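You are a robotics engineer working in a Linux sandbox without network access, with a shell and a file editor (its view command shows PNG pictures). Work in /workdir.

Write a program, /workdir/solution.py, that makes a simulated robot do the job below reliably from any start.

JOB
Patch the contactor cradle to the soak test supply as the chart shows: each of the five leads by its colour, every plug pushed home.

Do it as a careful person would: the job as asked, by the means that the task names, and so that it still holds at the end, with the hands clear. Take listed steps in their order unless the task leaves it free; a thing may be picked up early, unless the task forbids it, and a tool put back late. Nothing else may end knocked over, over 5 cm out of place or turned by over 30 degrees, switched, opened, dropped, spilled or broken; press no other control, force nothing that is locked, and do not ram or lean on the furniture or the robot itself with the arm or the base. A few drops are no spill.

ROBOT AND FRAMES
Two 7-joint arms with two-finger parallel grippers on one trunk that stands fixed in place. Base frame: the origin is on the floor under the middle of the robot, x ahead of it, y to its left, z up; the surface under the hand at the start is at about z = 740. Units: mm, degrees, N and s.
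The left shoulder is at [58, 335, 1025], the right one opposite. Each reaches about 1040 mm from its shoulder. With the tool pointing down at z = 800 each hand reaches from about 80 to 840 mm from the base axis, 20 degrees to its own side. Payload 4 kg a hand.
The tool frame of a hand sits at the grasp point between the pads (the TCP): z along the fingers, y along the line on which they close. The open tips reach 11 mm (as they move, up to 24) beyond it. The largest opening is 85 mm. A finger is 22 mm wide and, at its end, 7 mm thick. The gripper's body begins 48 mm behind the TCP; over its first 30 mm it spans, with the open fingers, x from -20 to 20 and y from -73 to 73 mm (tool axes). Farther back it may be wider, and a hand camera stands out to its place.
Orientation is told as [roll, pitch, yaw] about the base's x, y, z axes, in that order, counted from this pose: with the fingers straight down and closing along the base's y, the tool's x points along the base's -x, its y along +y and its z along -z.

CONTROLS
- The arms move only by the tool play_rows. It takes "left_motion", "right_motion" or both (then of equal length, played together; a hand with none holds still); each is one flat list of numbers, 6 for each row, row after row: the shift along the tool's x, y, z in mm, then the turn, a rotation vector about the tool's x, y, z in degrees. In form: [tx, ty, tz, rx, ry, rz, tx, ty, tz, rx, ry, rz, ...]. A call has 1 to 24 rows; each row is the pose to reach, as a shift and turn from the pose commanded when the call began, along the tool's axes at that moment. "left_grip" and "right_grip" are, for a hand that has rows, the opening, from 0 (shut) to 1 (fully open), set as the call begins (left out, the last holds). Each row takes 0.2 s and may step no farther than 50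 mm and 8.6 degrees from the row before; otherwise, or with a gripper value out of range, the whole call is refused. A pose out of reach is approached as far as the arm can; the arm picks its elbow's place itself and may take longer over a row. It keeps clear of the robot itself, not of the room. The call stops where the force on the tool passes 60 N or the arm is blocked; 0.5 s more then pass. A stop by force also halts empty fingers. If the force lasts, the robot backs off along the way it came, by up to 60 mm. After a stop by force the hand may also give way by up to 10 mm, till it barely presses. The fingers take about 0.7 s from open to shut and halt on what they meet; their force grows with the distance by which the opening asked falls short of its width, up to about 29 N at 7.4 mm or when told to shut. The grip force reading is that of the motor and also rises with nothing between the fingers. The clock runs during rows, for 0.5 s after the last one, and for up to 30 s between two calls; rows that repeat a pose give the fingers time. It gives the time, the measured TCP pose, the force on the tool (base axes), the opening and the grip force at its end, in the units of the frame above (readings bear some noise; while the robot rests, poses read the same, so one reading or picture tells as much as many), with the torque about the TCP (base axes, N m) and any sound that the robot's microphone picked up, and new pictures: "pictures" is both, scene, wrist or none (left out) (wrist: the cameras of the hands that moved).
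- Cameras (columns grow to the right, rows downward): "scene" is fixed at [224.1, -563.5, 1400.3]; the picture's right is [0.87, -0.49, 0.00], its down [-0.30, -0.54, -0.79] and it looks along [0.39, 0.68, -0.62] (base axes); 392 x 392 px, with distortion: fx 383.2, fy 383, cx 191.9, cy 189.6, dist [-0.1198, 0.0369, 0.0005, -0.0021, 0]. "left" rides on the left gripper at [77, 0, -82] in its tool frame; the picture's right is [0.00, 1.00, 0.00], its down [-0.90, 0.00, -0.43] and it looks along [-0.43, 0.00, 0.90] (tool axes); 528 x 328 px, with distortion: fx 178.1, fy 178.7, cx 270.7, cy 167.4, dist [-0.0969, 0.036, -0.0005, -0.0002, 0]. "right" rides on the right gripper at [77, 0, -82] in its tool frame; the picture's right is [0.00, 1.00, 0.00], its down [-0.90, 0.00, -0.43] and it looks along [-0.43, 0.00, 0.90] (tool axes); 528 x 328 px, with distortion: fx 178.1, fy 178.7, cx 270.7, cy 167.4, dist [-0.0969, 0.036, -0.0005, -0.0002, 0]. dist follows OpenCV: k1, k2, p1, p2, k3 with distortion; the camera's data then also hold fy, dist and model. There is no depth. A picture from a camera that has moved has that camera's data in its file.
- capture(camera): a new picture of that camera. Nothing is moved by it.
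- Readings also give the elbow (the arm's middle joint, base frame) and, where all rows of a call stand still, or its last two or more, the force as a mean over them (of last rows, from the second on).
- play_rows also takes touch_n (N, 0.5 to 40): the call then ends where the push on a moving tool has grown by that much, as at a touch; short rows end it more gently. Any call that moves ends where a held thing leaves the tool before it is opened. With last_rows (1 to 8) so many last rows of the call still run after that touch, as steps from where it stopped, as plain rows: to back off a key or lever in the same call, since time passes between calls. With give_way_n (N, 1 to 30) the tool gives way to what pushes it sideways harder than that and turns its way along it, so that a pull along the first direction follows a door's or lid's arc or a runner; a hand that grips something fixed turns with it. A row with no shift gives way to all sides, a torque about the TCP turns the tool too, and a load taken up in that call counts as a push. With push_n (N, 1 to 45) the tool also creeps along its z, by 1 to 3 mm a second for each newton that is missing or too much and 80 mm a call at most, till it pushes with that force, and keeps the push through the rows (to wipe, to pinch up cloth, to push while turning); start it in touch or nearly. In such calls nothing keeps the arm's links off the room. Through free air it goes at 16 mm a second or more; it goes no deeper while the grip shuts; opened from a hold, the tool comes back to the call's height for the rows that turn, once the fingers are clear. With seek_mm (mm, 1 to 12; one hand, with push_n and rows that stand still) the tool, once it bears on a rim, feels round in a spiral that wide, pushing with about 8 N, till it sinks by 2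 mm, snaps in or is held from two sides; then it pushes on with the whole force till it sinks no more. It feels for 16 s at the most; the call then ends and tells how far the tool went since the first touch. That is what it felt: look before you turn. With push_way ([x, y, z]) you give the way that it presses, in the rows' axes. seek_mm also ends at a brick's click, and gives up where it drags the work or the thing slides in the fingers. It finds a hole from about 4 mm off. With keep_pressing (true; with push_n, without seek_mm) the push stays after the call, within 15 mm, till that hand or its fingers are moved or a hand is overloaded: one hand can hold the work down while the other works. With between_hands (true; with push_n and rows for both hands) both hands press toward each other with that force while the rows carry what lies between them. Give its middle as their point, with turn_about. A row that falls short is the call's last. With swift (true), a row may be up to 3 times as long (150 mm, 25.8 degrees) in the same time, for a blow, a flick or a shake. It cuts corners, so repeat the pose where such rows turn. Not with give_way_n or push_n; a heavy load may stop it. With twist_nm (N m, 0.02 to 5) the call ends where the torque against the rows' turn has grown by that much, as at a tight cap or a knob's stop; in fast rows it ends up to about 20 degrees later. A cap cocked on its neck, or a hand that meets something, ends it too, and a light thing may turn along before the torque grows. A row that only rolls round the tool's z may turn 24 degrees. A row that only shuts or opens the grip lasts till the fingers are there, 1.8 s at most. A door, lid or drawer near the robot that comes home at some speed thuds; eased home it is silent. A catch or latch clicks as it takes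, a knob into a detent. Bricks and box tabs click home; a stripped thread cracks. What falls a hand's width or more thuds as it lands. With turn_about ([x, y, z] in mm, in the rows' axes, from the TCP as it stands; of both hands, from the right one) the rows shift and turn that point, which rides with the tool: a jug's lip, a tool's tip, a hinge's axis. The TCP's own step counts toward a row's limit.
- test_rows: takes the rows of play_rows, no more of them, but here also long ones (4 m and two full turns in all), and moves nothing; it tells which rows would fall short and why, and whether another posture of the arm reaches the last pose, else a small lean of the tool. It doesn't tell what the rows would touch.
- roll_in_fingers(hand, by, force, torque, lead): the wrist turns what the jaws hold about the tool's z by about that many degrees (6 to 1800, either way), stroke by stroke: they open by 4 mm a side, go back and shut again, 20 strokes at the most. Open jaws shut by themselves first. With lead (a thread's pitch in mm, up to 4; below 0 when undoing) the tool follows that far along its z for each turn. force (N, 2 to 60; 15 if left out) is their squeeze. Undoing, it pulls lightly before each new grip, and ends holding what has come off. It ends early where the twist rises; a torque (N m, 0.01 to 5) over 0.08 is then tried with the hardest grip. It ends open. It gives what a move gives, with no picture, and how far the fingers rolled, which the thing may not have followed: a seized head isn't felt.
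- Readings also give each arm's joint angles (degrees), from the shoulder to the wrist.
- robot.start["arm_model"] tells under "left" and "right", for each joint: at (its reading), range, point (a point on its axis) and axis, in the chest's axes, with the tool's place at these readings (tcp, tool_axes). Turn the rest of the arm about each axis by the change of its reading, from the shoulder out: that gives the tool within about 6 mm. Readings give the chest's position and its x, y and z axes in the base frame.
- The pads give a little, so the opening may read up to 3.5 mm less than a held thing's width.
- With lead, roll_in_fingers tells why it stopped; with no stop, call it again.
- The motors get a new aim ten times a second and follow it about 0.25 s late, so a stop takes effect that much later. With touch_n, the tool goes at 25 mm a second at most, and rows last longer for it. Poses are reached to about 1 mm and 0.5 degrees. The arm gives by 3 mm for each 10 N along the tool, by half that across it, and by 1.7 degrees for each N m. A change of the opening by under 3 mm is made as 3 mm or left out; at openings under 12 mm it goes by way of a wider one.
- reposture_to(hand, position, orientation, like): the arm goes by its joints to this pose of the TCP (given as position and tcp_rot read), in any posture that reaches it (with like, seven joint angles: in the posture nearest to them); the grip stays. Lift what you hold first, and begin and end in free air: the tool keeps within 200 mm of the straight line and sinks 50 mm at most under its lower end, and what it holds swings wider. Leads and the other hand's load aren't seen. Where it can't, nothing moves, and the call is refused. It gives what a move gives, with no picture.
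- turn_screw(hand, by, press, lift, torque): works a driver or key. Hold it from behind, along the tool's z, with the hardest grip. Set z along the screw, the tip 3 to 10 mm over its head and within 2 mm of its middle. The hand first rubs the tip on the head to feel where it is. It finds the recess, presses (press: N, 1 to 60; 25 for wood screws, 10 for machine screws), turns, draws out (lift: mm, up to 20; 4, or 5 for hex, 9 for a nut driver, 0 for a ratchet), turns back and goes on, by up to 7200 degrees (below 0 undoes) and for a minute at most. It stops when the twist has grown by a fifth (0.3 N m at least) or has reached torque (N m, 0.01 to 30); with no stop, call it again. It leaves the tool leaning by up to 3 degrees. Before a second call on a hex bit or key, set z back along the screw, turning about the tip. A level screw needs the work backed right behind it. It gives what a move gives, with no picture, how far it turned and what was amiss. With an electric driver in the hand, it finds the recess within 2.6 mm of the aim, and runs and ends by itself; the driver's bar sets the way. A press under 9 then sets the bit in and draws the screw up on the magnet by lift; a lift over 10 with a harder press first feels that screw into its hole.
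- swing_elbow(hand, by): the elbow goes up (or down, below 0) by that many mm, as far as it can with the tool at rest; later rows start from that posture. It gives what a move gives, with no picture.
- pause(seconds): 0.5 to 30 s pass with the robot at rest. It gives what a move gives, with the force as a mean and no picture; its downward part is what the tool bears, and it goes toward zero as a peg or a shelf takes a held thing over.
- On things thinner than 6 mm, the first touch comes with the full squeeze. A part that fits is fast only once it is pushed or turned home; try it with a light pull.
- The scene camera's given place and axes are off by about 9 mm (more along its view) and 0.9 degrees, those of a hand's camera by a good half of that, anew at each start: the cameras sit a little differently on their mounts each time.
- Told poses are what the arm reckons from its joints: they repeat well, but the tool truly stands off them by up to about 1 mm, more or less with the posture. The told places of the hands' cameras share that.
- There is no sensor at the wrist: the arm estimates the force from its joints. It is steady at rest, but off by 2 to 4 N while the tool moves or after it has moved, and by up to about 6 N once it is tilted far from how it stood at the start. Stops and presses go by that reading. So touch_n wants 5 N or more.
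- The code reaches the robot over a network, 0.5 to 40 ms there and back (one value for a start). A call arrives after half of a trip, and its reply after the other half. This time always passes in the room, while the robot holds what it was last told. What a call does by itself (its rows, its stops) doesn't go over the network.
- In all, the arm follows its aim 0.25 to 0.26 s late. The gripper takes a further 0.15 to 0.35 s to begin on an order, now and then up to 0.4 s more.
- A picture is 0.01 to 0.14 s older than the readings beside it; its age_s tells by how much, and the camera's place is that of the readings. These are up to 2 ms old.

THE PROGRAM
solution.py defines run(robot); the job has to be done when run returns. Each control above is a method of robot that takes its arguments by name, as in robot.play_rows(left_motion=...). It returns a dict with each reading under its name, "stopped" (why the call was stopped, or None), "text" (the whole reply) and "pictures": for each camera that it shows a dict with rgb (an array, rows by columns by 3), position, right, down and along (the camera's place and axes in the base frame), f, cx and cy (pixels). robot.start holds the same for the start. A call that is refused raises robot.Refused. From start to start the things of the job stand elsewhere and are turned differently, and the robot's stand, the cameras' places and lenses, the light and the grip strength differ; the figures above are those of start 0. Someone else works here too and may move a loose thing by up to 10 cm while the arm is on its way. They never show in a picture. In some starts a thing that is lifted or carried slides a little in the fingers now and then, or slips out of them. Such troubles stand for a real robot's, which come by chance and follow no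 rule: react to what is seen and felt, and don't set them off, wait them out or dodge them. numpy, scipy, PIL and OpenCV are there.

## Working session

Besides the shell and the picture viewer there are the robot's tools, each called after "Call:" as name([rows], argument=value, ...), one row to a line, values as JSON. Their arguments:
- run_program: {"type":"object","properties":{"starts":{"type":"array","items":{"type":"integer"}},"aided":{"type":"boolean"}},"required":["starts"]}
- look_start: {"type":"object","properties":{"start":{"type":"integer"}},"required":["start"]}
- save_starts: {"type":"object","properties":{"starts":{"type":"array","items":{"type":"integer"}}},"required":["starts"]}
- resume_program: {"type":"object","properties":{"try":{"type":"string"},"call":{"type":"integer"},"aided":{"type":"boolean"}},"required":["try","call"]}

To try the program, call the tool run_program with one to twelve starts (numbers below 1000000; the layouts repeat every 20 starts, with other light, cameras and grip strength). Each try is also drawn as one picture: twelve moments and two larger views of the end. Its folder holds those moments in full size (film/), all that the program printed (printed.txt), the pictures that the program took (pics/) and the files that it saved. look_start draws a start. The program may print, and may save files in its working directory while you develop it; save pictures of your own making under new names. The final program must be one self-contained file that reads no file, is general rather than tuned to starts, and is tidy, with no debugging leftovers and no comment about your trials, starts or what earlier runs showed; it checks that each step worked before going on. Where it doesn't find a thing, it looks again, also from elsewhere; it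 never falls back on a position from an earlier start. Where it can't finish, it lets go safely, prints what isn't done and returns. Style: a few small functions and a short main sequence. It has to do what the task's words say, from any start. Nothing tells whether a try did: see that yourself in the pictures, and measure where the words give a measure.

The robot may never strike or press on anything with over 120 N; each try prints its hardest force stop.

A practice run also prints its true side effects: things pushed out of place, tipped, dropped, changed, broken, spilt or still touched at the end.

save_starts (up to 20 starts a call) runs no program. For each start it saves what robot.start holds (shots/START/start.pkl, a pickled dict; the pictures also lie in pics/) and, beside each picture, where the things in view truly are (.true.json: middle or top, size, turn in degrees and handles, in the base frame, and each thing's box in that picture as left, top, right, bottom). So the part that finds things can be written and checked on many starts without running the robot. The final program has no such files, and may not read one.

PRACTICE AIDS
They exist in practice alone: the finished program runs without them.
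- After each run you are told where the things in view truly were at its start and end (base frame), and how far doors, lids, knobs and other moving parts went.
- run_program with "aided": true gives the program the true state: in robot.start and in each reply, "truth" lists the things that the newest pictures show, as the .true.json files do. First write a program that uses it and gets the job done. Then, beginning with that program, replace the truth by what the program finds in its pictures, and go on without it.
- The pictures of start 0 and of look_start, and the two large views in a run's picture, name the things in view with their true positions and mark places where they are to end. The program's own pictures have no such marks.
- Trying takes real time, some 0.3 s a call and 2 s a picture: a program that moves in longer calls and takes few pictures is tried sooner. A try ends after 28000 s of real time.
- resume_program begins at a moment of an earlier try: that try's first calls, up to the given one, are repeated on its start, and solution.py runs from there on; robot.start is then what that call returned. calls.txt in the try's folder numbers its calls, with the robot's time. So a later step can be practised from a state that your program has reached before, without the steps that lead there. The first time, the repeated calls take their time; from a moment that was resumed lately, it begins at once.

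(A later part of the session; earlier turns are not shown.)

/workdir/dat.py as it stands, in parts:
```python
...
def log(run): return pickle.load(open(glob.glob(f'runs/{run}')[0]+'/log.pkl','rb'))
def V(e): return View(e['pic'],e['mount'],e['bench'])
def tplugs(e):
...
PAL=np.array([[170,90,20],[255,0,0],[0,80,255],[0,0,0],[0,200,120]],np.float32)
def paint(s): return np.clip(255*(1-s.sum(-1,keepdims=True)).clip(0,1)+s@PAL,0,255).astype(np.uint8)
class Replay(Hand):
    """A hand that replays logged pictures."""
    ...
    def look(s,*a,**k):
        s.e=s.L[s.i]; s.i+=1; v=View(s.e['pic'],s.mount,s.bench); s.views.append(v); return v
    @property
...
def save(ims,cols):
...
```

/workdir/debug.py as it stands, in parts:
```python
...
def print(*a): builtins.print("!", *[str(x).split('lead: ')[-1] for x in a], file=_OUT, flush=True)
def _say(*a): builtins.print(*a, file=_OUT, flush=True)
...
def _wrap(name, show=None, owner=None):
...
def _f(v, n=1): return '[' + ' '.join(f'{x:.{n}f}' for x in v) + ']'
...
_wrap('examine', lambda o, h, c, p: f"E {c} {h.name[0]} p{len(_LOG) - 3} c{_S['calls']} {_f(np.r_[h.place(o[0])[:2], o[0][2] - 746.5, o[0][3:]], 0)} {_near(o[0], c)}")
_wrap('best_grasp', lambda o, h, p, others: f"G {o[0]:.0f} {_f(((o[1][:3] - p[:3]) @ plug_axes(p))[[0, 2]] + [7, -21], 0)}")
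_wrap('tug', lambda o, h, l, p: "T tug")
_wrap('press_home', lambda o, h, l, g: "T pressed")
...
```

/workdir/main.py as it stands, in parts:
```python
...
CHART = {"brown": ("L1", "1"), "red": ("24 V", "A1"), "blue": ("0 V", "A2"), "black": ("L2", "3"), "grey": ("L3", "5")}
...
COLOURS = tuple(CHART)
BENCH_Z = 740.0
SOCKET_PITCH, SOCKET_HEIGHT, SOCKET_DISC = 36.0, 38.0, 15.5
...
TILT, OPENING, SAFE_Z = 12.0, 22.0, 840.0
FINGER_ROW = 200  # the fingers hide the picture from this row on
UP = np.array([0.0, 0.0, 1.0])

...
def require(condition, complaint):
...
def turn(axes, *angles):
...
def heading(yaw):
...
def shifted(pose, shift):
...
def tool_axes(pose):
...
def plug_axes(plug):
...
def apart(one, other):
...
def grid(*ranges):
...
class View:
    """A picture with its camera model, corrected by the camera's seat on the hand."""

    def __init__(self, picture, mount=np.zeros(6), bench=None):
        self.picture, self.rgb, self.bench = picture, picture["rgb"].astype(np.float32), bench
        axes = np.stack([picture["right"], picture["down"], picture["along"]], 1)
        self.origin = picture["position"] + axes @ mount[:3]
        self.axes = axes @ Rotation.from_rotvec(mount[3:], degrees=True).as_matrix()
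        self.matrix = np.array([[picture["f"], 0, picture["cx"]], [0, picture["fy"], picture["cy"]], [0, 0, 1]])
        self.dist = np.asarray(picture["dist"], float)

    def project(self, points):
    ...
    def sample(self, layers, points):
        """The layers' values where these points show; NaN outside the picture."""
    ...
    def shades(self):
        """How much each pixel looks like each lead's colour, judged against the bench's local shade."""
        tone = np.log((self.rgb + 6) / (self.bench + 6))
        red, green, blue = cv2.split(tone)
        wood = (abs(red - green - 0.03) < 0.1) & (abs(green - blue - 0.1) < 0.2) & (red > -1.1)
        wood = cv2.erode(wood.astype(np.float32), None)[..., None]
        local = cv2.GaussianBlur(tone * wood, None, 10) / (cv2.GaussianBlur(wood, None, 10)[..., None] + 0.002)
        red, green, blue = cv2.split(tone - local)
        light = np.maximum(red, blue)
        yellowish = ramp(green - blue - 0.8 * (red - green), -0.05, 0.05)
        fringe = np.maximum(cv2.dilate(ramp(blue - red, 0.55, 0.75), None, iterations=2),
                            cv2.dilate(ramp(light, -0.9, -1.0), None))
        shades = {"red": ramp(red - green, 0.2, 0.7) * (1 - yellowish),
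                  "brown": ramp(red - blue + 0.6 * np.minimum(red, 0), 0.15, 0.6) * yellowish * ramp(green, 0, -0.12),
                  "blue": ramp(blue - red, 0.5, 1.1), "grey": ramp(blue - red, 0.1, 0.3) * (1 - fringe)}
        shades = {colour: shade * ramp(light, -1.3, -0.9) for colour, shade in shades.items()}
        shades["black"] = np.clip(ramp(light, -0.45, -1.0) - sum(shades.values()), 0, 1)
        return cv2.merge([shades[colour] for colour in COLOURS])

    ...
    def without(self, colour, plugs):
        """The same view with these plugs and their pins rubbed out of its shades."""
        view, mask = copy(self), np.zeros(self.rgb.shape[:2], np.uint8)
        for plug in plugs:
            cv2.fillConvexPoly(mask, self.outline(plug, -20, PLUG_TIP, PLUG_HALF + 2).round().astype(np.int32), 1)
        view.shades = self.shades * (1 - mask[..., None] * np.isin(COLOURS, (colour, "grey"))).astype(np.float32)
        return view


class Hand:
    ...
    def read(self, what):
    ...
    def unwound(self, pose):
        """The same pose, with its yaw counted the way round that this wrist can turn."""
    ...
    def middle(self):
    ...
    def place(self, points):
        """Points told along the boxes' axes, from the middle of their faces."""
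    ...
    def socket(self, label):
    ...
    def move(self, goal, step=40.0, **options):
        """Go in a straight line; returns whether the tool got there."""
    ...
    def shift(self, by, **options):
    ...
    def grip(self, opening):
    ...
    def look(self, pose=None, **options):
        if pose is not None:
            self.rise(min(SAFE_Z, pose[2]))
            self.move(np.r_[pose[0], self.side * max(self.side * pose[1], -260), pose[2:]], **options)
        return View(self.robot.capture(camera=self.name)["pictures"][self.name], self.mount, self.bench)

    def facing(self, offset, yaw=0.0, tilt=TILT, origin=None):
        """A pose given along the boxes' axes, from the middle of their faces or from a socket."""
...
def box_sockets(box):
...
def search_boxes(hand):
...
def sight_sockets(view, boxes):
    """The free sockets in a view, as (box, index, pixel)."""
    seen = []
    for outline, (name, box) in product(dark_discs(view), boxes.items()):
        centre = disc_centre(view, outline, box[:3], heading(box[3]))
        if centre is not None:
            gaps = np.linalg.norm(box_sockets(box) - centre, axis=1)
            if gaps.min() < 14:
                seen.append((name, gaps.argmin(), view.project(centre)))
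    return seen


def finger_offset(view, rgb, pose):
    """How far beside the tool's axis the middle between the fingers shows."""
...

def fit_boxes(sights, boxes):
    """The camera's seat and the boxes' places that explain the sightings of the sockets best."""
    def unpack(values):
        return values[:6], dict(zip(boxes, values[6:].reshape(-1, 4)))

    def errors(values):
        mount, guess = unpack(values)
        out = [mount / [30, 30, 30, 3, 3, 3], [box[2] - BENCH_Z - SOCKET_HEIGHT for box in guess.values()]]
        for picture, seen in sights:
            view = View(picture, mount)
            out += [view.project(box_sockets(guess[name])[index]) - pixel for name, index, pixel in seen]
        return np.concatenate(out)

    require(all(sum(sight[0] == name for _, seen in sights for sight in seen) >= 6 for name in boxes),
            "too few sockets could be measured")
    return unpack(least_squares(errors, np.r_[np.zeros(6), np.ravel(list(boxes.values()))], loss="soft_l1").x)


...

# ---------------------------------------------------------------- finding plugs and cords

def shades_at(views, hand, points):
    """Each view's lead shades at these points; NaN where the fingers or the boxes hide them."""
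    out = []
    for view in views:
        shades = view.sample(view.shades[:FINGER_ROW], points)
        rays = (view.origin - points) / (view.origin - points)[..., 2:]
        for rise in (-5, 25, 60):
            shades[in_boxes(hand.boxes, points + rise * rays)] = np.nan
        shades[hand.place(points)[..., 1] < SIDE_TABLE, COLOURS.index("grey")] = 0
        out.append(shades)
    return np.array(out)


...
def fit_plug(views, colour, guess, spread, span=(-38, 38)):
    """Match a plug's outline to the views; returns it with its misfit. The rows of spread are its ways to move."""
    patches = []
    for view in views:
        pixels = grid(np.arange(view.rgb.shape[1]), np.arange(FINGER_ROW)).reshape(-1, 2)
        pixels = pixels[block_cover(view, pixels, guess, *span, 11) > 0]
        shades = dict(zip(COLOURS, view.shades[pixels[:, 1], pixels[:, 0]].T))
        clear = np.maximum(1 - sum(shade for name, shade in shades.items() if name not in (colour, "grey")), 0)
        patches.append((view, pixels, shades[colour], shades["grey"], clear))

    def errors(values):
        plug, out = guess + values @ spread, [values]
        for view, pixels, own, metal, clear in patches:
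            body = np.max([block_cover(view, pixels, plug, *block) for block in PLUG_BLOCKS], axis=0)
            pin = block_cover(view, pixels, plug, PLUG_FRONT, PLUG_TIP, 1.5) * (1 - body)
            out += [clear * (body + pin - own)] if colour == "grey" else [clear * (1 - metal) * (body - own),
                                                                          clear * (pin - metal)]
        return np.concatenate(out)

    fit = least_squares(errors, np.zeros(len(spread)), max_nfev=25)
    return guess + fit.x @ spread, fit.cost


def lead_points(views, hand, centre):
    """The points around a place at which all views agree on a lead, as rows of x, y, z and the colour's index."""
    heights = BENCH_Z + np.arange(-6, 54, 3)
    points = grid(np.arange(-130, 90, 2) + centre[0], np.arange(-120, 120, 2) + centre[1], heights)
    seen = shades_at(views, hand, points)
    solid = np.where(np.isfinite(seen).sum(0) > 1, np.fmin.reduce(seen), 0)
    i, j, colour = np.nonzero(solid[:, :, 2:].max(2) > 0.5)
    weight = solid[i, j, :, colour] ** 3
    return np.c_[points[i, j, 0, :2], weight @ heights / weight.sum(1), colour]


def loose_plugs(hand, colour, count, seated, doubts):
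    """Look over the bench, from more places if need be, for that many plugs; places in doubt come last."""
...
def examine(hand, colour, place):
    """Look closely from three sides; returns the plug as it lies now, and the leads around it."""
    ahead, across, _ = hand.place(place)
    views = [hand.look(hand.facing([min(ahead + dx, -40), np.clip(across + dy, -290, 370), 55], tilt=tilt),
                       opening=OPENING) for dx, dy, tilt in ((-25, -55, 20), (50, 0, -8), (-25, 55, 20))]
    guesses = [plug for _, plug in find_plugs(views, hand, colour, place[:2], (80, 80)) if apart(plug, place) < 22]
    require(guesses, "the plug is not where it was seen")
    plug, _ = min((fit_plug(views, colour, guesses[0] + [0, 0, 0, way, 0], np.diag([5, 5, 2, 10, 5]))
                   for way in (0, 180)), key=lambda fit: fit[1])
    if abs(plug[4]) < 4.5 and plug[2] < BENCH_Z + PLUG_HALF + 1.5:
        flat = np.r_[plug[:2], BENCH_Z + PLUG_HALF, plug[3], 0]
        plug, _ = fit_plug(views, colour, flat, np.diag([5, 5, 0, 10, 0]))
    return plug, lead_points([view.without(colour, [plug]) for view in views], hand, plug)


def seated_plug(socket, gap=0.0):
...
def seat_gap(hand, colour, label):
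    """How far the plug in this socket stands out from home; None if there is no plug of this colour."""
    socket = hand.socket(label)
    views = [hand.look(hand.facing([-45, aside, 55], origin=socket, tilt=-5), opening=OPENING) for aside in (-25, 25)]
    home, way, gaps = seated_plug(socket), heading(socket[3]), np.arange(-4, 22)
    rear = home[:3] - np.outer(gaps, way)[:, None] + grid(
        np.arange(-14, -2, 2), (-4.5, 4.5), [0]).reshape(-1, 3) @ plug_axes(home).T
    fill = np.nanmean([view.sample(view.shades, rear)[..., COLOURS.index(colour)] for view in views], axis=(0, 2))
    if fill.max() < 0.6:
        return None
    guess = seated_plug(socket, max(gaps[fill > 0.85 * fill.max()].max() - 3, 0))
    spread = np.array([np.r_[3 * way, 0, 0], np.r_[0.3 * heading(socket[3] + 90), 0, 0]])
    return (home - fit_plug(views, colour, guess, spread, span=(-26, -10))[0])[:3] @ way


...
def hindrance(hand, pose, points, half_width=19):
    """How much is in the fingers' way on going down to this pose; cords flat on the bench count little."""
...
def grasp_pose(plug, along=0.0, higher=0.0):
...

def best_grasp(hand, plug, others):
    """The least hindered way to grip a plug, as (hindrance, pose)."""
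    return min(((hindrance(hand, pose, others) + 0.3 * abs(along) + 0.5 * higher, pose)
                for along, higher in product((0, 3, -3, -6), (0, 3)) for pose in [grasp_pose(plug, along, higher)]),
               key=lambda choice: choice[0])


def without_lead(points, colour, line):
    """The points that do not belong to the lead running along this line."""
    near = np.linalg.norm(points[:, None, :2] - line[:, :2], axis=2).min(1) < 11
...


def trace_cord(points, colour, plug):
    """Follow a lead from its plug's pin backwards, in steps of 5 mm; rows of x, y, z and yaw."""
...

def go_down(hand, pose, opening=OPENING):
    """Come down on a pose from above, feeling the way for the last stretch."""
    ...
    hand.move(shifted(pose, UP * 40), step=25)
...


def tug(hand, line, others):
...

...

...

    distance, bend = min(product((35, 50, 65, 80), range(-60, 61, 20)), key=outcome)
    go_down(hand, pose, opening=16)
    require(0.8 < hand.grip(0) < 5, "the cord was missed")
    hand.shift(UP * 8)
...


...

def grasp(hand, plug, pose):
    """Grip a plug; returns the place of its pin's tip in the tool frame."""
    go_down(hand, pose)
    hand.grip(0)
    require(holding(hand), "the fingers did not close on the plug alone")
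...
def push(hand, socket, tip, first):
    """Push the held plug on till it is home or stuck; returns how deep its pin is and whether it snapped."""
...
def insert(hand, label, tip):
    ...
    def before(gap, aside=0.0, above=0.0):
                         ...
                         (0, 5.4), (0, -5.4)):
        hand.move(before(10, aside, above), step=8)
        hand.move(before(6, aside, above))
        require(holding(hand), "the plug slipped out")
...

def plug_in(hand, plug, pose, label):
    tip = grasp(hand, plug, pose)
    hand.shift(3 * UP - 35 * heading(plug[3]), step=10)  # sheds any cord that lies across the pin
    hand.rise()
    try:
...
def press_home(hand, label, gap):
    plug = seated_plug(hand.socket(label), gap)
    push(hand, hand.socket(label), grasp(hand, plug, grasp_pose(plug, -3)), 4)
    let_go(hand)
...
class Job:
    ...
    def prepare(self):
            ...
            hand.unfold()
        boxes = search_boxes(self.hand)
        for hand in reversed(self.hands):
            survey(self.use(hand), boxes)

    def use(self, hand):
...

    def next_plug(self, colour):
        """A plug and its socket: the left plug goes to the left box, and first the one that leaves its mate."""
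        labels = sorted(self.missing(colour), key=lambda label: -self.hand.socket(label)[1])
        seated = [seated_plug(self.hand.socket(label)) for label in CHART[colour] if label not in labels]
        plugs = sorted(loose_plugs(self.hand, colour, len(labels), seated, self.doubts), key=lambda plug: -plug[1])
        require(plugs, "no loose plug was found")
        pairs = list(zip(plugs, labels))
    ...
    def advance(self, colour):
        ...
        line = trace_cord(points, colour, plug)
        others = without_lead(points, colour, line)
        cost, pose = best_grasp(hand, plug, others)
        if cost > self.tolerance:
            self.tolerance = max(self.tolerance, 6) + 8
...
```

View /workdir/v/a.png

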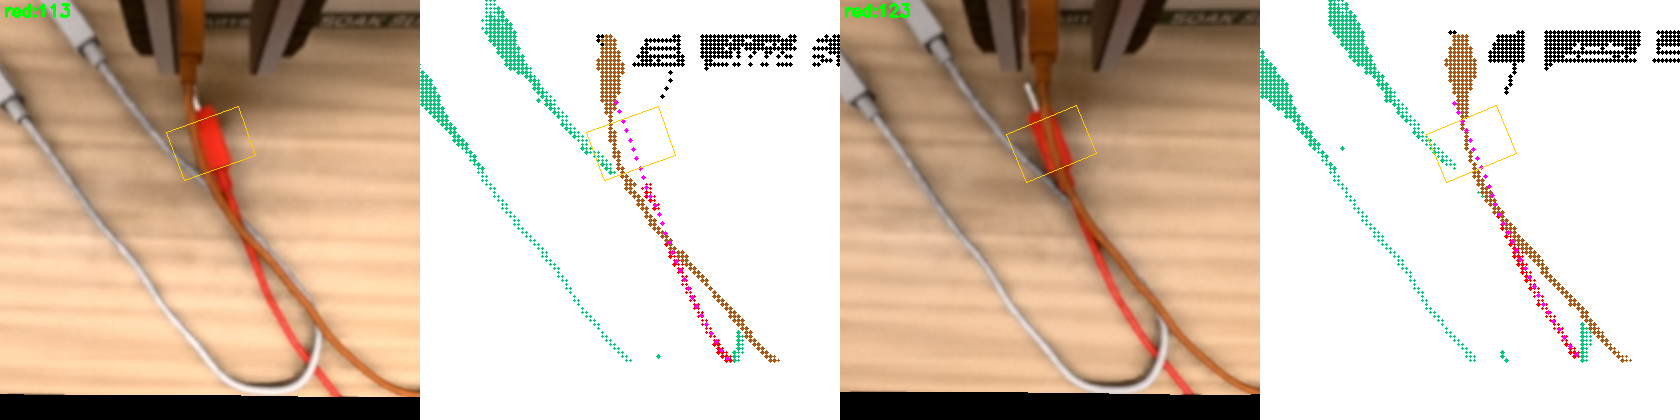

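```bash
cd /workdir && python - <<'E'
s=open('main.py').read()
def rep(a,b):
    global s
    assert s.count(a)==1,(s.count(a),a)
    s=s.replace(a,b)
def between(a,b,new):
    global s
    i=s.index(a); j=s.index(b,i); s=s[:i]+new+s[j:]
rep("FINGER_ROW = 200  # the fingers hide the picture from this row on\n","")
rep("def __init__(self, picture, mount=np.zeros(6), bench=None):\n        self.picture, self.rgb, self.bench = picture, picture[\"rgb\"].astype(np.float32), bench",
    "def __init__(self, picture, mount=np.zeros(6), bench=None, pose=None):\n        self.picture, self.rgb, self.bench, self.pose = picture, picture[\"rgb\"].astype(np.float32), bench, pose")
rep('''        """How much each pixel looks like each lead's colour, judged against the bench's local shade."""
        tone = np.log((self.rgb + 6) / (self.bench + 6))
''','''        """How much each pixel short of the fingertips looks like each lead, judged against the bench nearby."""
        rows = int(self.project(self.pose[:3] + tool_axes(self.pose) @ [11, 0, 24])[1]) - 1
        tone = np.log((self.rgb[:rows] + 6) / (self.bench + 6))
''')
rep("np.zeros(self.rgb.shape[:2], np.uint8)","np.zeros(self.shades.shape[:2], np.uint8)")
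rep("[self.name], self.mount, self.bench)","[self.name], self.mount, self.bench, self.pose)")
rep("view.sample(view.shades[:FINGER_ROW], points)","view.sample(view.shades, points)")
rep("""        for rise in (-5, 25, 60):
""","""        for rise in (BENCH_Z - 2 - points[..., 2:], 25, 60):
""")
rep('''NaN where the fingers or the boxes hide them."""''','''NaN where the fingers or the boxes are in line with them."""''')
rep("np.arange(view.rgb.shape[1]), np.arange(FINGER_ROW)","np.arange(view.shades.shape[1]), np.arange(len(view.shades))")
# survey
rep("""            gaps = np.linalg.norm(box_sockets(box) - centre, axis=1)
            if gaps.min() < 14:
""","""            gaps = np.linalg.norm((box_sockets(box) - centre) * [1, 1, 0.5], axis=1)
            if gaps.min() < 17:
""")
between("def fit_boxes","# ---------------------------------------------------------------- finding plugs",'''def fit_boxes(pictures, mount, boxes):
    """The camera's seat and the boxes' places that explain best where the sockets show."""
    sights = [(picture, sight_sockets(View(picture, mount), boxes)) for picture in pictures]
    require(all(sum(sight[0] == name for _, seen in sights for sight in seen) >= 4 for name in boxes),
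            "too few sockets could be measured")

    def unpack(values):
        return values[:6], dict(zip(boxes, values[6:].reshape(-1, 4)))

    def errors(values):
        seat, guess = unpack(values)
        out = [seat / [30, 30, 30, 3, 3, 3], [box[2] - BENCH_Z - SOCKET_HEIGHT for box in guess.values()]]
        for picture, seen in sights:
            view = View(picture, seat)
            out += [view.project(box_sockets(guess[name])[index]) - pixel for name, index, pixel in seen]
        return np.concatenate(out)

    return unpack(least_squares(errors, np.r_[mount, np.ravel(list(boxes.values()))], loss="soft_l1").x)


def survey(hand, boxes):
    """Note the bench's colour, and measure the boxes and the camera's seat against this hand's fingers."""
    hand.boxes = boxes
    views = [hand.look(hand.facing([-170, hand.side * aside, 90], tilt=0), opening=OPENING) for aside in (85, 60, 35)]
    bench = hand.middle[:3] + grid(np.arange(-260, -130, 4), np.arange(-100, 100, 4), [-SOCKET_HEIGHT])
    hand.bench = np.nanmedian([view.sample(view.rgb, bench) for view in views], axis=(0, 1, 2, 3))
    pictures = [hand.look(hand.facing([-back, hand.side * aside, height], hand.side * yaw, tilt), opening=85).picture
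                for back, aside, height, yaw, tilt in SURVEY_POSES]
    mount, boxes = fit_boxes(pictures, *fit_boxes(pictures, hand.mount, boxes))
    offset = finger_offset(View(views[0].picture, mount), np.max([view.rgb for view in views], axis=0), views[0].pose)
    hand.mount = mount - [offset, 0, 0, 0, 0, 0]
    hand.boxes = {name: shifted(box, -offset * heading(box[3] + 90)) for name, box in boxes.items()}


''')
rep("UP = np.array","""SURVEY_POSES = ((110, 90, 75, -30, 12), (100, 60, 45, 0, 25), (90, 0, 90, 0, 0), (100, -60, 45, 0, 25),
                (110, -90, 75, 30, 12), (80, 0, 62, 0, 12))  # back, aside, height, yaw, tilt
UP = np.array""")
rep("""        boxes = search_boxes(self.hand)
        for hand in reversed(self.hands):
            survey(self.use(hand), boxes)
""","""        survey(self.hand, search_boxes(self.hand))
        survey(self.use(self.hands[0]), self.hands[1].boxes)
""")
# seat
rep("""hand.facing([-45, aside, 55], origin=socket, tilt=-5), opening=OPENING) for aside in (-25, 25)]""","""hand.facing([-20, aside, 68], origin=socket, tilt=5), opening=OPENING) for aside in (-18, 18)]""")
rep("""    fill = np.nanmean([view.sample(view.shades, rear)[..., COLOURS.index(colour)] for view in views], axis=(0, 2))
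    if fill.max() < 0.6:
        return None
""","""    fill = np.nan_to_num([view.sample(view.shades, rear)[..., COLOURS.index(colour)] for view in views]).mean((0, 2))
    free = [box_sockets(hand.boxes[name])[i] for view in views for name, i, _ in sight_sockets(view, hand.boxes)]
    if fill.max() < 0.45 or any(apart(socket, other) < 1 for other in free):
        return None
""")
between("def best_grasp","def without_lead",'''def ways_in(hand, plug, others):
    """Ways to grip a plug, as (hindrance, where to come down, pose): from above, or sliding cords out of the way."""
    for along, higher in product((0, 3, -3, -6), (0, 3)):
        pose = grasp_pose(plug, along, higher)
        yield hindrance(hand, pose, others) + 0.3 * abs(along) + 0.5 * higher, pose, pose
    pose = grasp_pose(plug, 0, 2)
    for back, aside in product((0, 15, 30, 45), (0, 14, -14, 26, -26, 38, -38)):
        entry = shifted(pose, plug_axes(plug) @ [-back, aside, 11 if aside else 0])
        stays = others[(others[:, 2] < entry[2] - 22) | (hand.place(others)[:, 0] > -50)]
        path = np.linspace(entry, np.r_[pose[:2], entry[2:]], 3)
        cost = max(hindrance(hand, step, stays) + 0.1 * hindrance(hand, step, others) for step in [*path, pose])
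        yield hindrance(hand, entry, others) + cost + 2 + np.hypot(back, aside) / 20, entry, pose


def seated_points(plugs):
    """Points on the tops of plugs that stick in their sockets, in the form of lead points."""
    top = grid(np.arange(-25, 15, 2), np.arange(-6, 7, 2), [0]).reshape(-1, 3)
    return [np.r_[plug[:3] + plug_axes(plug) @ point, -1] for plug in plugs for point in top]


''')
between("def go_down","def tug",'''def go_down(hand, entry, pose, opening=OPENING):
    """Come down at the entry, slide over to the pose and down to it, feeling the way."""
    require(hand.move(shifted(entry, UP * (SAFE_Z - entry[2])), opening=opening), "the place is out of reach")
    hand.move(shifted(entry, UP * 35), step=25)
    for step in [pose] if entry is pose else [entry, np.r_[pose[:2], entry[2:]], pose]:
        hand.move(step, step=5, touch_n=8)
        require(np.abs(hand.pose - hand.unwound(step)).max() < 4.5, "something is in the fingers' way")


''')
rep("    go_down(hand, pose, opening=16)\n    require(0.8 < hand.grip(0) < 5, \"the cord was missed\")","    go_down(hand, pose, pose, opening=16)\n    require(0.8 < hand.grip(0) < 3.8, \"the fingers did not close on the cord alone\")")
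rep("def grasp(hand, plug, pose):","def grasp(hand, plug, entry, pose):")
rep("    go_down(hand, pose)\n    hand.grip(0)","    go_down(hand, entry, pose)\n    hand.grip(0)")
rep("        hand.move(before(10, aside, above), step=8)\n","        require(hand.move(before(10, aside, above), step=8), \"the way to the socket is blocked\")\n")
rep("""def plug_in(hand, plug, pose, label):
    tip = grasp(hand, plug, pose)
    hand.shift(3 * UP - 35 * heading(plug[3]), step=10)  # sheds any cord that lies across the pin
""","""def plug_in(hand, plug, entry, pose, label):
    tip = grasp(hand, plug, entry, pose)
    back, aside, _ = (entry - pose)[:3] @ turn("z", plug[3])
    hand.shift(turn("z", plug[3]) @ [min(back, 0) / 2 - 35, aside, 3], step=10)  # out from under any cord
""")
rep("    push(hand, hand.socket(label), grasp(hand, plug, grasp_pose(plug, -3)), 4)","    pose = grasp_pose(plug, -3)\n    push(hand, hand.socket(label), grasp(hand, plug, pose, pose), 4)")
rep("""        others = without_lead(points, colour, line)
        cost, pose = best_grasp(hand, plug, others)
""","""        others = np.vstack([without_lead(points, colour, line), *seated_points(self.seated(self.gaps))])
        cost, entry, pose = min(ways_in(hand, plug, others), key=lambda way: way[0])
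""")
rep("plug_in(hand, plug, pose, label)\n        self.tol","plug_in(hand, plug, entry, pose, label)\n        self.tol")
rep("""        seated = [seated_plug(self.hand.socket(label)) for label in CHART[colour] if label not in labels]
        plugs = sorted(loose_plugs(self.hand, colour, len(labels), seated, self.doubts), key=lambda plug: -plug[1])
""","""        plugs = loose_plugs(self.hand, colour, len(labels), self.seated(CHART[colour]), self.doubts)
        plugs.sort(key=lambda plug: -plug[1])
""")
rep("    def next_plug(","""    def seated(self, labels):
        return [seated_plug(self.hand.socket(label)) for label in labels if self.gaps[label] is not None]

    def next_plug(""")
open('main.py','w').write(s)
d=open('debug.py').read()
i=d.index("_wrap('best_grasp'"); j=d.index("_wrap('tug'")
d=d[:i]+'''_ways = ways_in
def ways_in(h, p, others):
    w = list(_ways(h, p, others)); c, e, q = min(w, key=lambda x: x[0])
    _say(f"G {c:.0f}/{min(x[0] for x in w[:8]):.0f}" + (_f(((q[:3] - p[:3]) @ plug_axes(p))[[0, 2]] + [7, -21], 0) if e is q else ' slide' + _f(((e - q)[:3] @ plug_axes(p))[:2], 0)))
    return w
'''+d[j:]
open('debug.py','w').write(d)
t=open('dat.py').read()
t=t.replace("View(e['pic'],e['mount'],e['bench'])","View(e['pic'],e['mount'],e['bench'],e['pose'])").replace("View(s.e['pic'],s.mount,s.bench)","View(s.e['pic'],s.mount,s.bench,s.e['pose'])")
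open('dat.py','w').write(t)
E
cat > ex.py <<'E'
# ex.py run colour:pic ... -> examine views, top-down, with the chosen way in
from dat import *
import sys
ims=[]
for a in sys.argv[1:]:
    if ':' not in a: L=log(a); continue
    c,i=a.split(':')[:2]; i=int(i); vs=[V(e) for e in L[i:i+3]]; h=Replay(L,i)
    P=L[i]['pose'][:3]/2+L[i+2]['pose'][:3]/2+[25,0,0]
    try: plug,pts=examine(h,c,P); F=True
    except Trouble: plug=np.r_[P,0,0]; pts=lead_points(vs,h,plug); F=False
    G=grid(plug[0]+np.arange(70,-130,-.55),plug[1]+np.arange(100,-100,-.55),[748.])[:,:,0]
    im=np.nan_to_num(vs[1].sample(vs[1].rgb,G)).clip(0,255).astype(np.uint8).copy(); b=np.full_like(im,255)
    px=lambda p:(int((G[0,0,1]-p[1])/.55),int((G[0,0,0]-p[0])/.55))
    for p in pts[np.argsort(pts[:,2])]:
        cv2.circle(b,px(p),(3 if p[2]>758 else 2) if p[2]>746 else 1,PAL[int(p[3])].tolist(),-1)
    if F:
        line=trace_cord(pts,c,plug); others=without_lead(pts,c,line)
        for p in line: cv2.circle(b,px(p),2,(255,0,255),-1)
        w=list(ways_in(h,plug,others)); cost,e,q=min(w,key=lambda x:x[0])
        for r,col in((e,(0,200,255)),(q,(255,200,0))):
            tip=r[:3]+tool_axes(r)@[0,0,24]
            for m in (im,b): cv2.polylines(m,[np.array([px(tip+turn('z',plug[3])@[x,y,0]) for x,y in((-13,-19),(13,-19),(13,19),(-13,19))])],True,col,1)
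        print(a,plug.round(1),round(cost,1),round(min(x[0] for x in w[:8]),1))
    cv2.putText(im,a,(4,16),0,0.55,(0,255,0),2); ims+=[im,b]
save(ims,4)
E
python ex.py 011_start0 red:113 red:129 011_start13 red:93 blue:162 && python - <<'E'
import os; os.chdir('/workdir')
from dat import *
for run in ('011_start2','011_start9'):
    L=log(run); i0=[i for i,e in enumerate(L) if e['tag']=='survey'][0]
    h=Replay(L,i0); h.mount=np.zeros(6); survey(h,L[i0]['boxes']); print(h.mount,list(h.boxes.values()))
    g=Replay(L,i0+9); g.mount=np.zeros(6); survey(g,h.boxes); print(g.mount,list(g.boxes.values()))
E
```

```text
red:113 [536.4 202.9 746.5  19.3   0. ] 9.3 26.8
red:129 [516.4 201.2 746.5  36.3   0. ] 3.5 3.9
red:93 [557.9 144.5 746.5  21.7   0. ] 24.5 57.5
blue:162 [571.3 -94.  746.5  15.9   0. ] 4.6 13.4
[  4.21   1.89 -10.72  -0.49   0.07   0.56] [array([ 643.72, -119.97,  777.91,   -0.01]), array([643.79,  89.66, 777.89,  -0.02])]
[-5.81  0.47  8.93 -0.02 -0.18  0.46] [array([ 645.73, -119.87,  777.95,   -0.12]), array([645.86,  90.33, 778.23,  -0.09])]
[ 2.77  2.59 -0.87 -0.28  0.38  0.33] [array([ 593.73, -170.84,  778.01,   -0.03]), array([593.83,  39.06, 778.09,  -0.01])]
[-0.77  1.08  3.64 -0.09 -0.2   0.24] [array([ 594.76, -169.86,  778.01,    0.09]), array([594.57,  40.19, 777.94,   0.09])]
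```

View /workdir/v/a.png

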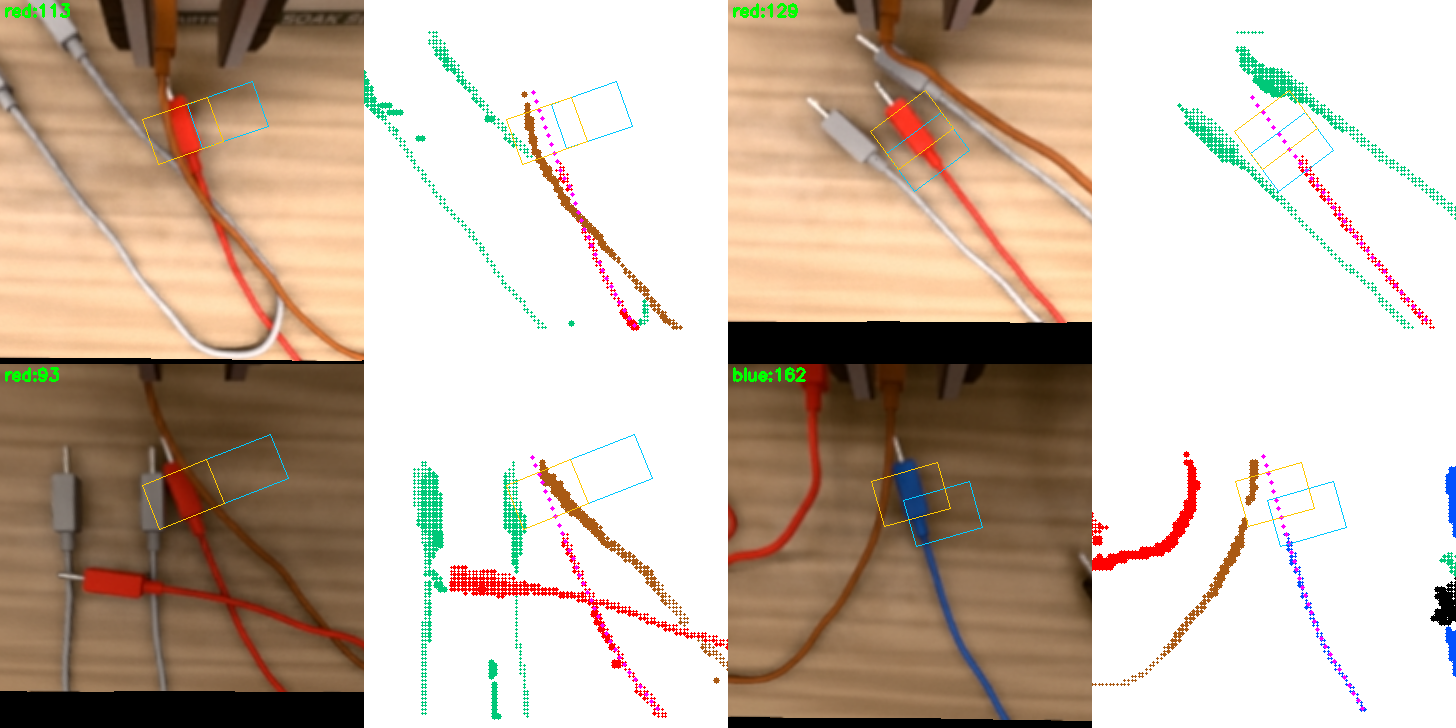

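```bash
cd /workdir && python - <<'E'
from dat import *
L=log('011_start0'); ims=[]
for i in (129,130,131):
    v=V(L[i]); n=len(v.shades); a=L[i]['pic']['rgb'][:180,100:440][::-1,::-1]; b=paint(v.shades)[:180,100:440][::-1,::-1]
    ims+=[np.vstack([cv2.resize(a,None,fx=1.3,fy=1.3),cv2.resize(b,(442,234))])]; print(n, np.median(a,axis=(0,1)), v.bench)
save(ims,3)
E
```

```text
181 [227. 182. 143.] [212.65 169.34 131.88]
181 [246. 199. 158.] [212.65 169.34 131.88]
181 [224. 181. 143.] [212.65 169.34 131.88]
```

View /workdir/v/a.png

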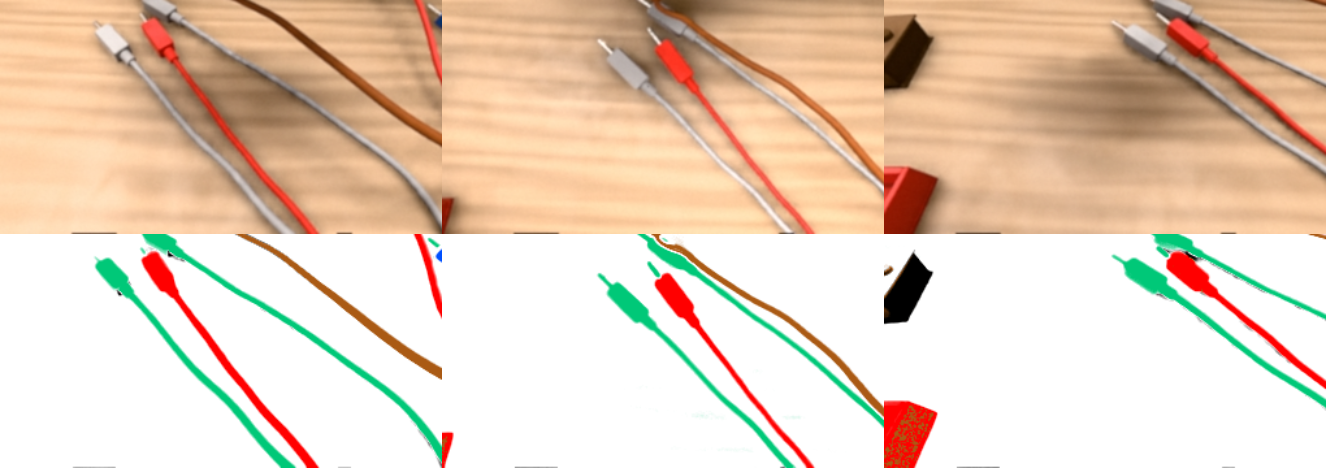

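```bash
cd /workdir && sed -i 's/np.arange(-6, 54, 3)/np.arange(-6, 66, 3)/; s/((-25, -55, 20), (50, 0, -8), (-25, 55, 20))/((-12, -55, 23), (55, 0, -5), (-12, 55, 23))/' main.py && sed -i 's/+\[25,0,0\]/+[12,0,0]/' ex.py && cat main.py debug.py > solution.py
```

```text
(no output)
```

Call:
run_program(starts=[0,13,5,16,2,9], aided=true)

```text
start 0: the program ran to its end; ended at 828 s after 763 calls; force stops 0; side effects: none; picture: runs/012_start0/film.png
truly, at the start (base frame, mm): brown lead middle [340.0, -3.0, 743.0]; brown plug middle [451.0, 64.0, 746.0], turned -69.0 degrees; brown plug middle [468.0, 19.0, 746.0], turned -69.0 degrees; black lead middle [325.0, -160.0, 744.0]; black plug middle [451.0, -127.0, 747.0], turned -86.0 degrees; black plug middle [455.0, -174.0, 746.0], turned -86.0 degrees; grey lead middle [481.0, 217.0, 744.0]; grey plug middle [570.0, 313.0, 746.0], turned -54.0 degrees; grey plug middle [599.0, 274.0, 746.0], turned -54.0 degrees; red lead middle [414.0, 162.0, 743.0]; red plug middle [540.0, 195.0, 747.0], turned -85.0 degrees; red plug middle [544.0, 148.0, 746.0], turned -85.0 degrees; blue lead middle [395.0, -96.0, 743.0]; blue plug middle [524.0, -45.0, 746.0], turned -77.0 degrees; blue plug middle [517.0, -95.0, 746.0], turned -76.0 degrees; grease pen middle [610.0, -270.0, 795.0], turned -90.0 degrees
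truly, at the end (base frame, mm): brown lead middle [472.0, 91.0, 760.0]; brown plug middle [582.0, 212.0, 778.0], turned -90.0 degrees; brown plug middle [582.0, -34.0, 778.0], turned -90.0 degrees; black lead middle [475.0, 44.0, 760.0]; black plug middle [581.0, 176.0, 778.0], turned -89.0 degrees; black plug middle [582.0, -70.0, 778.0], turned -90.0 degrees; grey lead middle [496.0, 154.0, 744.0]; grey plug middle [549.0, 285.0, 746.0], turned -32.0 degrees; grey plug middle [585.0, 235.0, 746.0], turned -29.0 degrees; red lead middle [458.0, 50.0, 755.0]; red plug middle [582.0, 104.0, 778.0], turned -90.0 degrees; red plug middle [582.0, 2.0, 778.0], turned -90.0 degrees; blue lead middle [465.0, -36.0, 760.0]; blue plug middle [582.0, 68.0, 778.0], turned -90.0 degrees; blue plug middle [582.0, -142.0, 778.0], turned -90.0 degrees; burnt coil middle [495.0, 430.0, 757.0], turned -84.0 degrees

start 13: the program ran to its end; ended at 806 s after 696 calls; force stops 0; side effects: none; picture: runs/012_start13/film.png
truly, at the start (base frame, mm): brown lead middle [473.0, 60.0, 744.0]; brown plug middle [590.0, 9.0, 746.0], turned -127.0 degrees; brown plug middle [566.0, -34.0, 746.0], turned -124.0 degrees; black lead middle [407.0, -272.0, 743.0]; black plug middle [512.0, -202.0, 746.0], turned -59.0 degrees; black plug middle [537.0, -243.0, 746.0], turned -59.0 degrees; grey lead middle [425.0, 184.0, 743.0]; grey plug middle [553.0, 210.0, 746.0], turned -89.0 degrees; grey plug middle [554.0, 162.0, 746.0], turned -90.0 degrees; red lead middle [437.0, 125.0, 745.0]; red plug middle [551.0, 139.0, 747.0], turned -110.0 degrees; red plug middle [573.0, 69.0, 747.0], turned -99.0 degrees; blue lead middle [453.0, -97.0, 743.0]; blue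 plug middle [583.0, -90.0, 746.0], turned -98.0 degrees; blue plug middle [576.0, -137.0, 746.0], turned -98.0 degrees; scrap tray middle [425.0, 360.0, 753.0], turned -90.0 degrees
truly, at the end (base frame, mm): brown lead middle [522.0, 45.0, 757.0]; brown plug middle [632.0, 162.0, 778.0], turned -90.0 degrees; brown plug middle [632.0, -84.0, 778.0], turned -90.0 degrees; black lead middle [523.0, 9.0, 763.0]; black plug middle [632.0, 126.0, 778.0], turned -90.0 degrees; black plug middle [632.0, -120.0, 778.0], turned -90.0 degrees; grey lead middle [520.0, -25.0, 765.0]; grey plug middle [632.0, 90.0, 778.0], turned -90.0 degrees; grey plug middle [632.0, -156.0, 778.0], turned -90.0 degrees; red lead middle [523.0, 5.0, 758.0]; red plug middle [632.0, -48.0, 778.0], turned -90.0 degrees; red plug middle [632.0, 54.0, 778.0], turned -77.0 degrees; blue lead middle [516.0, -77.0, 758.0]; blue plug middle [632.0, 18.0, 778.0], turned -90.0 degrees; blue plug middle [632.0, -192.0, 778.0], turned -90.0 degrees; grease pen middle [660.0, -320.0, 795.0], turned -90.0 degrees

start 5: the program ran to its end; ended at 805 s after 721 calls; force stops 0; side effects: none; picture: runs/012_start5/film.png
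truly, at the start (base frame, mm): brown lead middle [395.0, -101.0, 743.0]; brown plug middle [522.0, -71.0, 746.0], turned -87.0 degrees; brown plug middle [524.0, -119.0, 746.0], turned -87.0 degrees; black lead middle [382.0, -317.0, 744.0]; black plug middle [510.0, -301.0, 746.0], turned -91.0 degrees; black plug middle [510.0, -349.0, 746.0], turned -96.0 degrees; grey lead middle [468.0, 152.0, 743.0]; grey plug middle [598.0, 138.0, 746.0], turned -110.0 degrees; grey plug middle [582.0, 93.0, 746.0], turned -110.0 degrees; red lead middle [452.0, -31.0, 743.0]; red plug middle [574.0, 12.0, 746.0], turned -81.0 degrees; red plug middle [582.0, -35.0, 746.0], turned -81.0 degrees; blue lead middle [437.0, -251.0, 743.0]; blue plug middle [550.0, -185.0, 746.0], turned -70.0 degrees; blue plug middle [565.0, -231.0, 746.0], turned -68.0 degrees; grease pen middle [660.0, -420.0, 795.0], turned -90.0 degrees
truly, at the end (base frame, mm): brown lead middle [530.0, -76.0, 760.0]; brown plug middle [632.0, 62.0, 778.0], turned -90.0 degrees; brown plug middle [632.0, -184.0, 778.0], turned -90.0 degrees; black lead middle [522.0, -103.0, 762.0]; black plug middle [632.0, 26.0, 778.0], turned -90.0 degrees; black plug middle [632.0, -220.0, 778.0], turned -90.0 degrees; grey lead middle [521.0, -125.0, 760.0]; grey plug middle [632.0, -10.0, 778.0], turned -90.0 degrees; grey plug middle [632.0, -256.0, 778.0], turned -91.0 degrees; red lead middle [508.0, -101.0, 754.0]; red plug middle [632.0, -46.0, 778.0], turned -90.0 degrees; red plug middle [632.0, -148.0, 778.0], turned -90.0 degrees; blue lead middle [515.0, -187.0, 759.0]; blue plug middle [632.0, -82.0, 778.0], turned -90.0 degrees; blue plug middle [632.0, -292.0, 778.0], turned -90.0 degrees; arc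 cover middle [490.0, 440.0, 841.0], turned -90.0 degrees

start 16: the program ran to its end; ended at 702 s after 664 calls; force stops 0; side effects: none; picture: runs/012_start16/film.png
truly, at the start (base frame, mm): brown lead middle [412.0, 80.0, 743.0]; brown plug middle [538.0, 112.0, 746.0], turned -86.0 degrees; brown plug middle [541.0, 64.0, 746.0], turned -86.0 degrees; black lead middle [379.0, -157.0, 743.0]; black plug middle [490.0, -102.0, 747.0], turned -80.0 degrees; black plug middle [511.0, -137.0, 746.0], turned -73.0 degrees; grey lead middle [406.0, 262.0, 744.0]; grey plug middle [521.0, 304.0, 746.0], turned -81.0 degrees; grey plug middle [541.0, 266.0, 746.0], turned -87.0 degrees; red lead middle [405.0, 229.0, 745.0]; red plug middle [545.0, 206.0, 746.0], turned -104.0 degrees; red plug middle [504.0, 165.0, 746.0], turned -105.0 degrees; blue lead middle [419.0, -77.0, 744.0]; blue plug middle [522.0, 6.0, 746.0], turned -62.0 degrees; blue plug middle [541.0, -37.0, 746.0], turned -60.0 degrees; grease pen middle [610.0, -220.0, 795.0], turned -90.0 degrees
truly, at the end (base frame, mm): brown lead middle [479.0, 123.0, 759.0]; brown plug middle [582.0, 262.0, 778.0], turned -90.0 degrees; brown plug middle [582.0, 16.0, 778.0], turned -90.0 degrees; black lead middle [489.0, 91.0, 770.0]; black plug middle [582.0, -20.0, 778.0], turned 90.0 degrees; black plug middle [582.0, 226.0, 778.0], turned -90.0 degrees; grey lead middle [479.0, 76.0, 759.0]; grey plug middle [582.0, 190.0, 778.0], turned -90.0 degrees; grey plug middle [582.0, -56.0, 778.0], turned -90.0 degrees; red lead middle [463.0, 93.0, 753.0]; red plug middle [582.0, 154.0, 778.0], turned -90.0 degrees; red plug middle [582.0, 52.0, 778.0], turned -90.0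 degrees; blue lead middle [467.0, 5.0, 759.0]; blue plug middle [582.0, 118.0, 778.0], turned -90.0 degrees; blue plug middle [582.0, -92.0, 778.0], turned -90.0 degrees; scrap tray middle [375.0, 460.0, 753.0], turned -90.0 degrees

start 2: the program ran to its end; ended at 805 s after 750 calls; force stops 0; side effects: none; picture: runs/012_start2/film.png
truly, at the start (base frame, mm): brown lead middle [449.0, 42.0, 743.0]; brown plug middle [575.0, 9.0, 746.0], turned -115.0 degrees; brown plug middle [555.0, -34.0, 746.0], turned -115.0 degrees; black lead middle [389.0, -215.0, 743.0]; black plug middle [519.0, -203.0, 746.0], turned -95.0 degrees; black plug middle [514.0, -251.0, 746.0], turned -95.0 degrees; grey lead middle [496.0, 214.0, 743.0]; grey plug middle [610.0, 279.0, 746.0], turned -71.0 degrees; grey plug middle [625.0, 233.0, 746.0], turned -71.0 degrees; red lead middle [429.0, 151.0, 744.0]; red plug middle [554.0, 189.0, 747.0], turned -86.0 degrees; red plug middle [558.0, 142.0, 746.0], turned -85.0 degrees; blue lead middle [432.0, -40.0, 743.0]; blue plug middle [549.0, -98.0, 746.0], turned -128.0 degrees; blue plug middle [520.0, -136.0, 746.0], turned -128.0 degrees; grease pen middle [660.0, -320.0, 795.0], turned -90.0 degrees
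truly, at the end (base frame, mm): brown lead middle [522.0, 34.0, 758.0]; brown plug middle [632.0, 162.0, 778.0], turned -90.0 degrees; brown plug middle [632.0, -84.0, 778.0], turned -90.0 degrees; black lead middle [520.0, 4.0, 763.0]; black plug middle [632.0, 126.0, 778.0], turned -90.0 degrees; black plug middle [632.0, -120.0, 778.0], turned -90.0 degrees; grey lead middle [520.0, -33.0, 763.0]; grey plug middle [632.0, 90.0, 778.0], turned -90.0 degrees; grey plug middle [632.0, -156.0, 778.0], turned -90.0 degrees; red lead middle [508.0, -5.0, 756.0]; red plug middle [632.0, 54.0, 778.0], turned -90.0 degrees; red plug middle [632.0, -48.0, 778.0], turned -90.0 degrees; blue lead middle [515.0, -87.0, 759.0]; blue plug middle [632.0, 18.0, 778.0], turned -90.0 degrees; blue plug middle [632.0, -192.0, 778.0], turned -90.0 degrees; burnt coil middle [545.0, 380.0, 757.0], turned -84.0 degrees

start 9: the program ran to its end; ended at 820 s after 748 calls; force stops 0; side effects: none; picture: runs/012_start9/film.png
truly, at the start (base frame, mm): brown lead middle [415.0, -82.0, 743.0]; brown plug middle [542.0, -53.0, 746.0], turned -88.0 degrees; brown plug middle [543.0, -101.0, 746.0], turned -88.0 degrees; black lead middle [316.0, -170.0, 743.0]; black plug middle [446.0, -169.0, 746.0], turned -100.0 degrees; black plug middle [437.0, -216.0, 746.0], turned -100.0 degrees; grey lead middle [343.0, 135.0, 743.0]; grey plug middle [469.0, 167.0, 746.0], turned -86.0 degrees; grey plug middle [472.0, 119.0, 746.0], turned -86.0 degrees; red lead middle [370.0, 17.0, 743.0]; red plug middle [486.0, 77.0, 746.0], turned -73.0 degrees; red plug middle [500.0, 31.0, 746.0], turned -73.0 degrees; blue lead middle [420.0, -206.0, 747.0]; blue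 plug middle [543.0, -171.0, 746.0], turned -85.0 degrees; blue plug middle [548.0, -219.0, 746.0], turned -85.0 degrees; grease pen middle [610.0, -370.0, 795.0], turned -90.0 degrees
truly, at the end (base frame, mm): brown lead middle [470.0, -12.0, 760.0]; brown plug middle [582.0, 112.0, 778.0], turned -90.0 degrees; brown plug middle [582.0, -134.0, 778.0], turned -90.0 degrees; black lead middle [470.0, -47.0, 763.0]; black plug middle [582.0, 76.0, 778.0], turned -90.0 degrees; black plug middle [582.0, -170.0, 778.0], turned -90.0 degrees; grey lead middle [470.0, -83.0, 764.0]; grey plug middle [582.0, 40.0, 778.0], turned -90.0 degrees; grey plug middle [582.0, -206.0, 778.0], turned -90.0 degrees; red lead middle [458.0, -51.0, 755.0]; red plug middle [582.0, 4.0, 778.0], turned -90.0 degrees; red plug middle [582.0, -98.0, 778.0], turned -90.0 degrees; blue lead middle [474.0, -106.0, 767.0]; blue plug middle [582.0, -32.0, 778.0], turned -90.0 degrees; blue plug middle [582.0, -242.0, 778.0], turned -90.0 degrees; black thumb nut middle [440.0, 439.0, 855.0], turned -90.0 degrees
```

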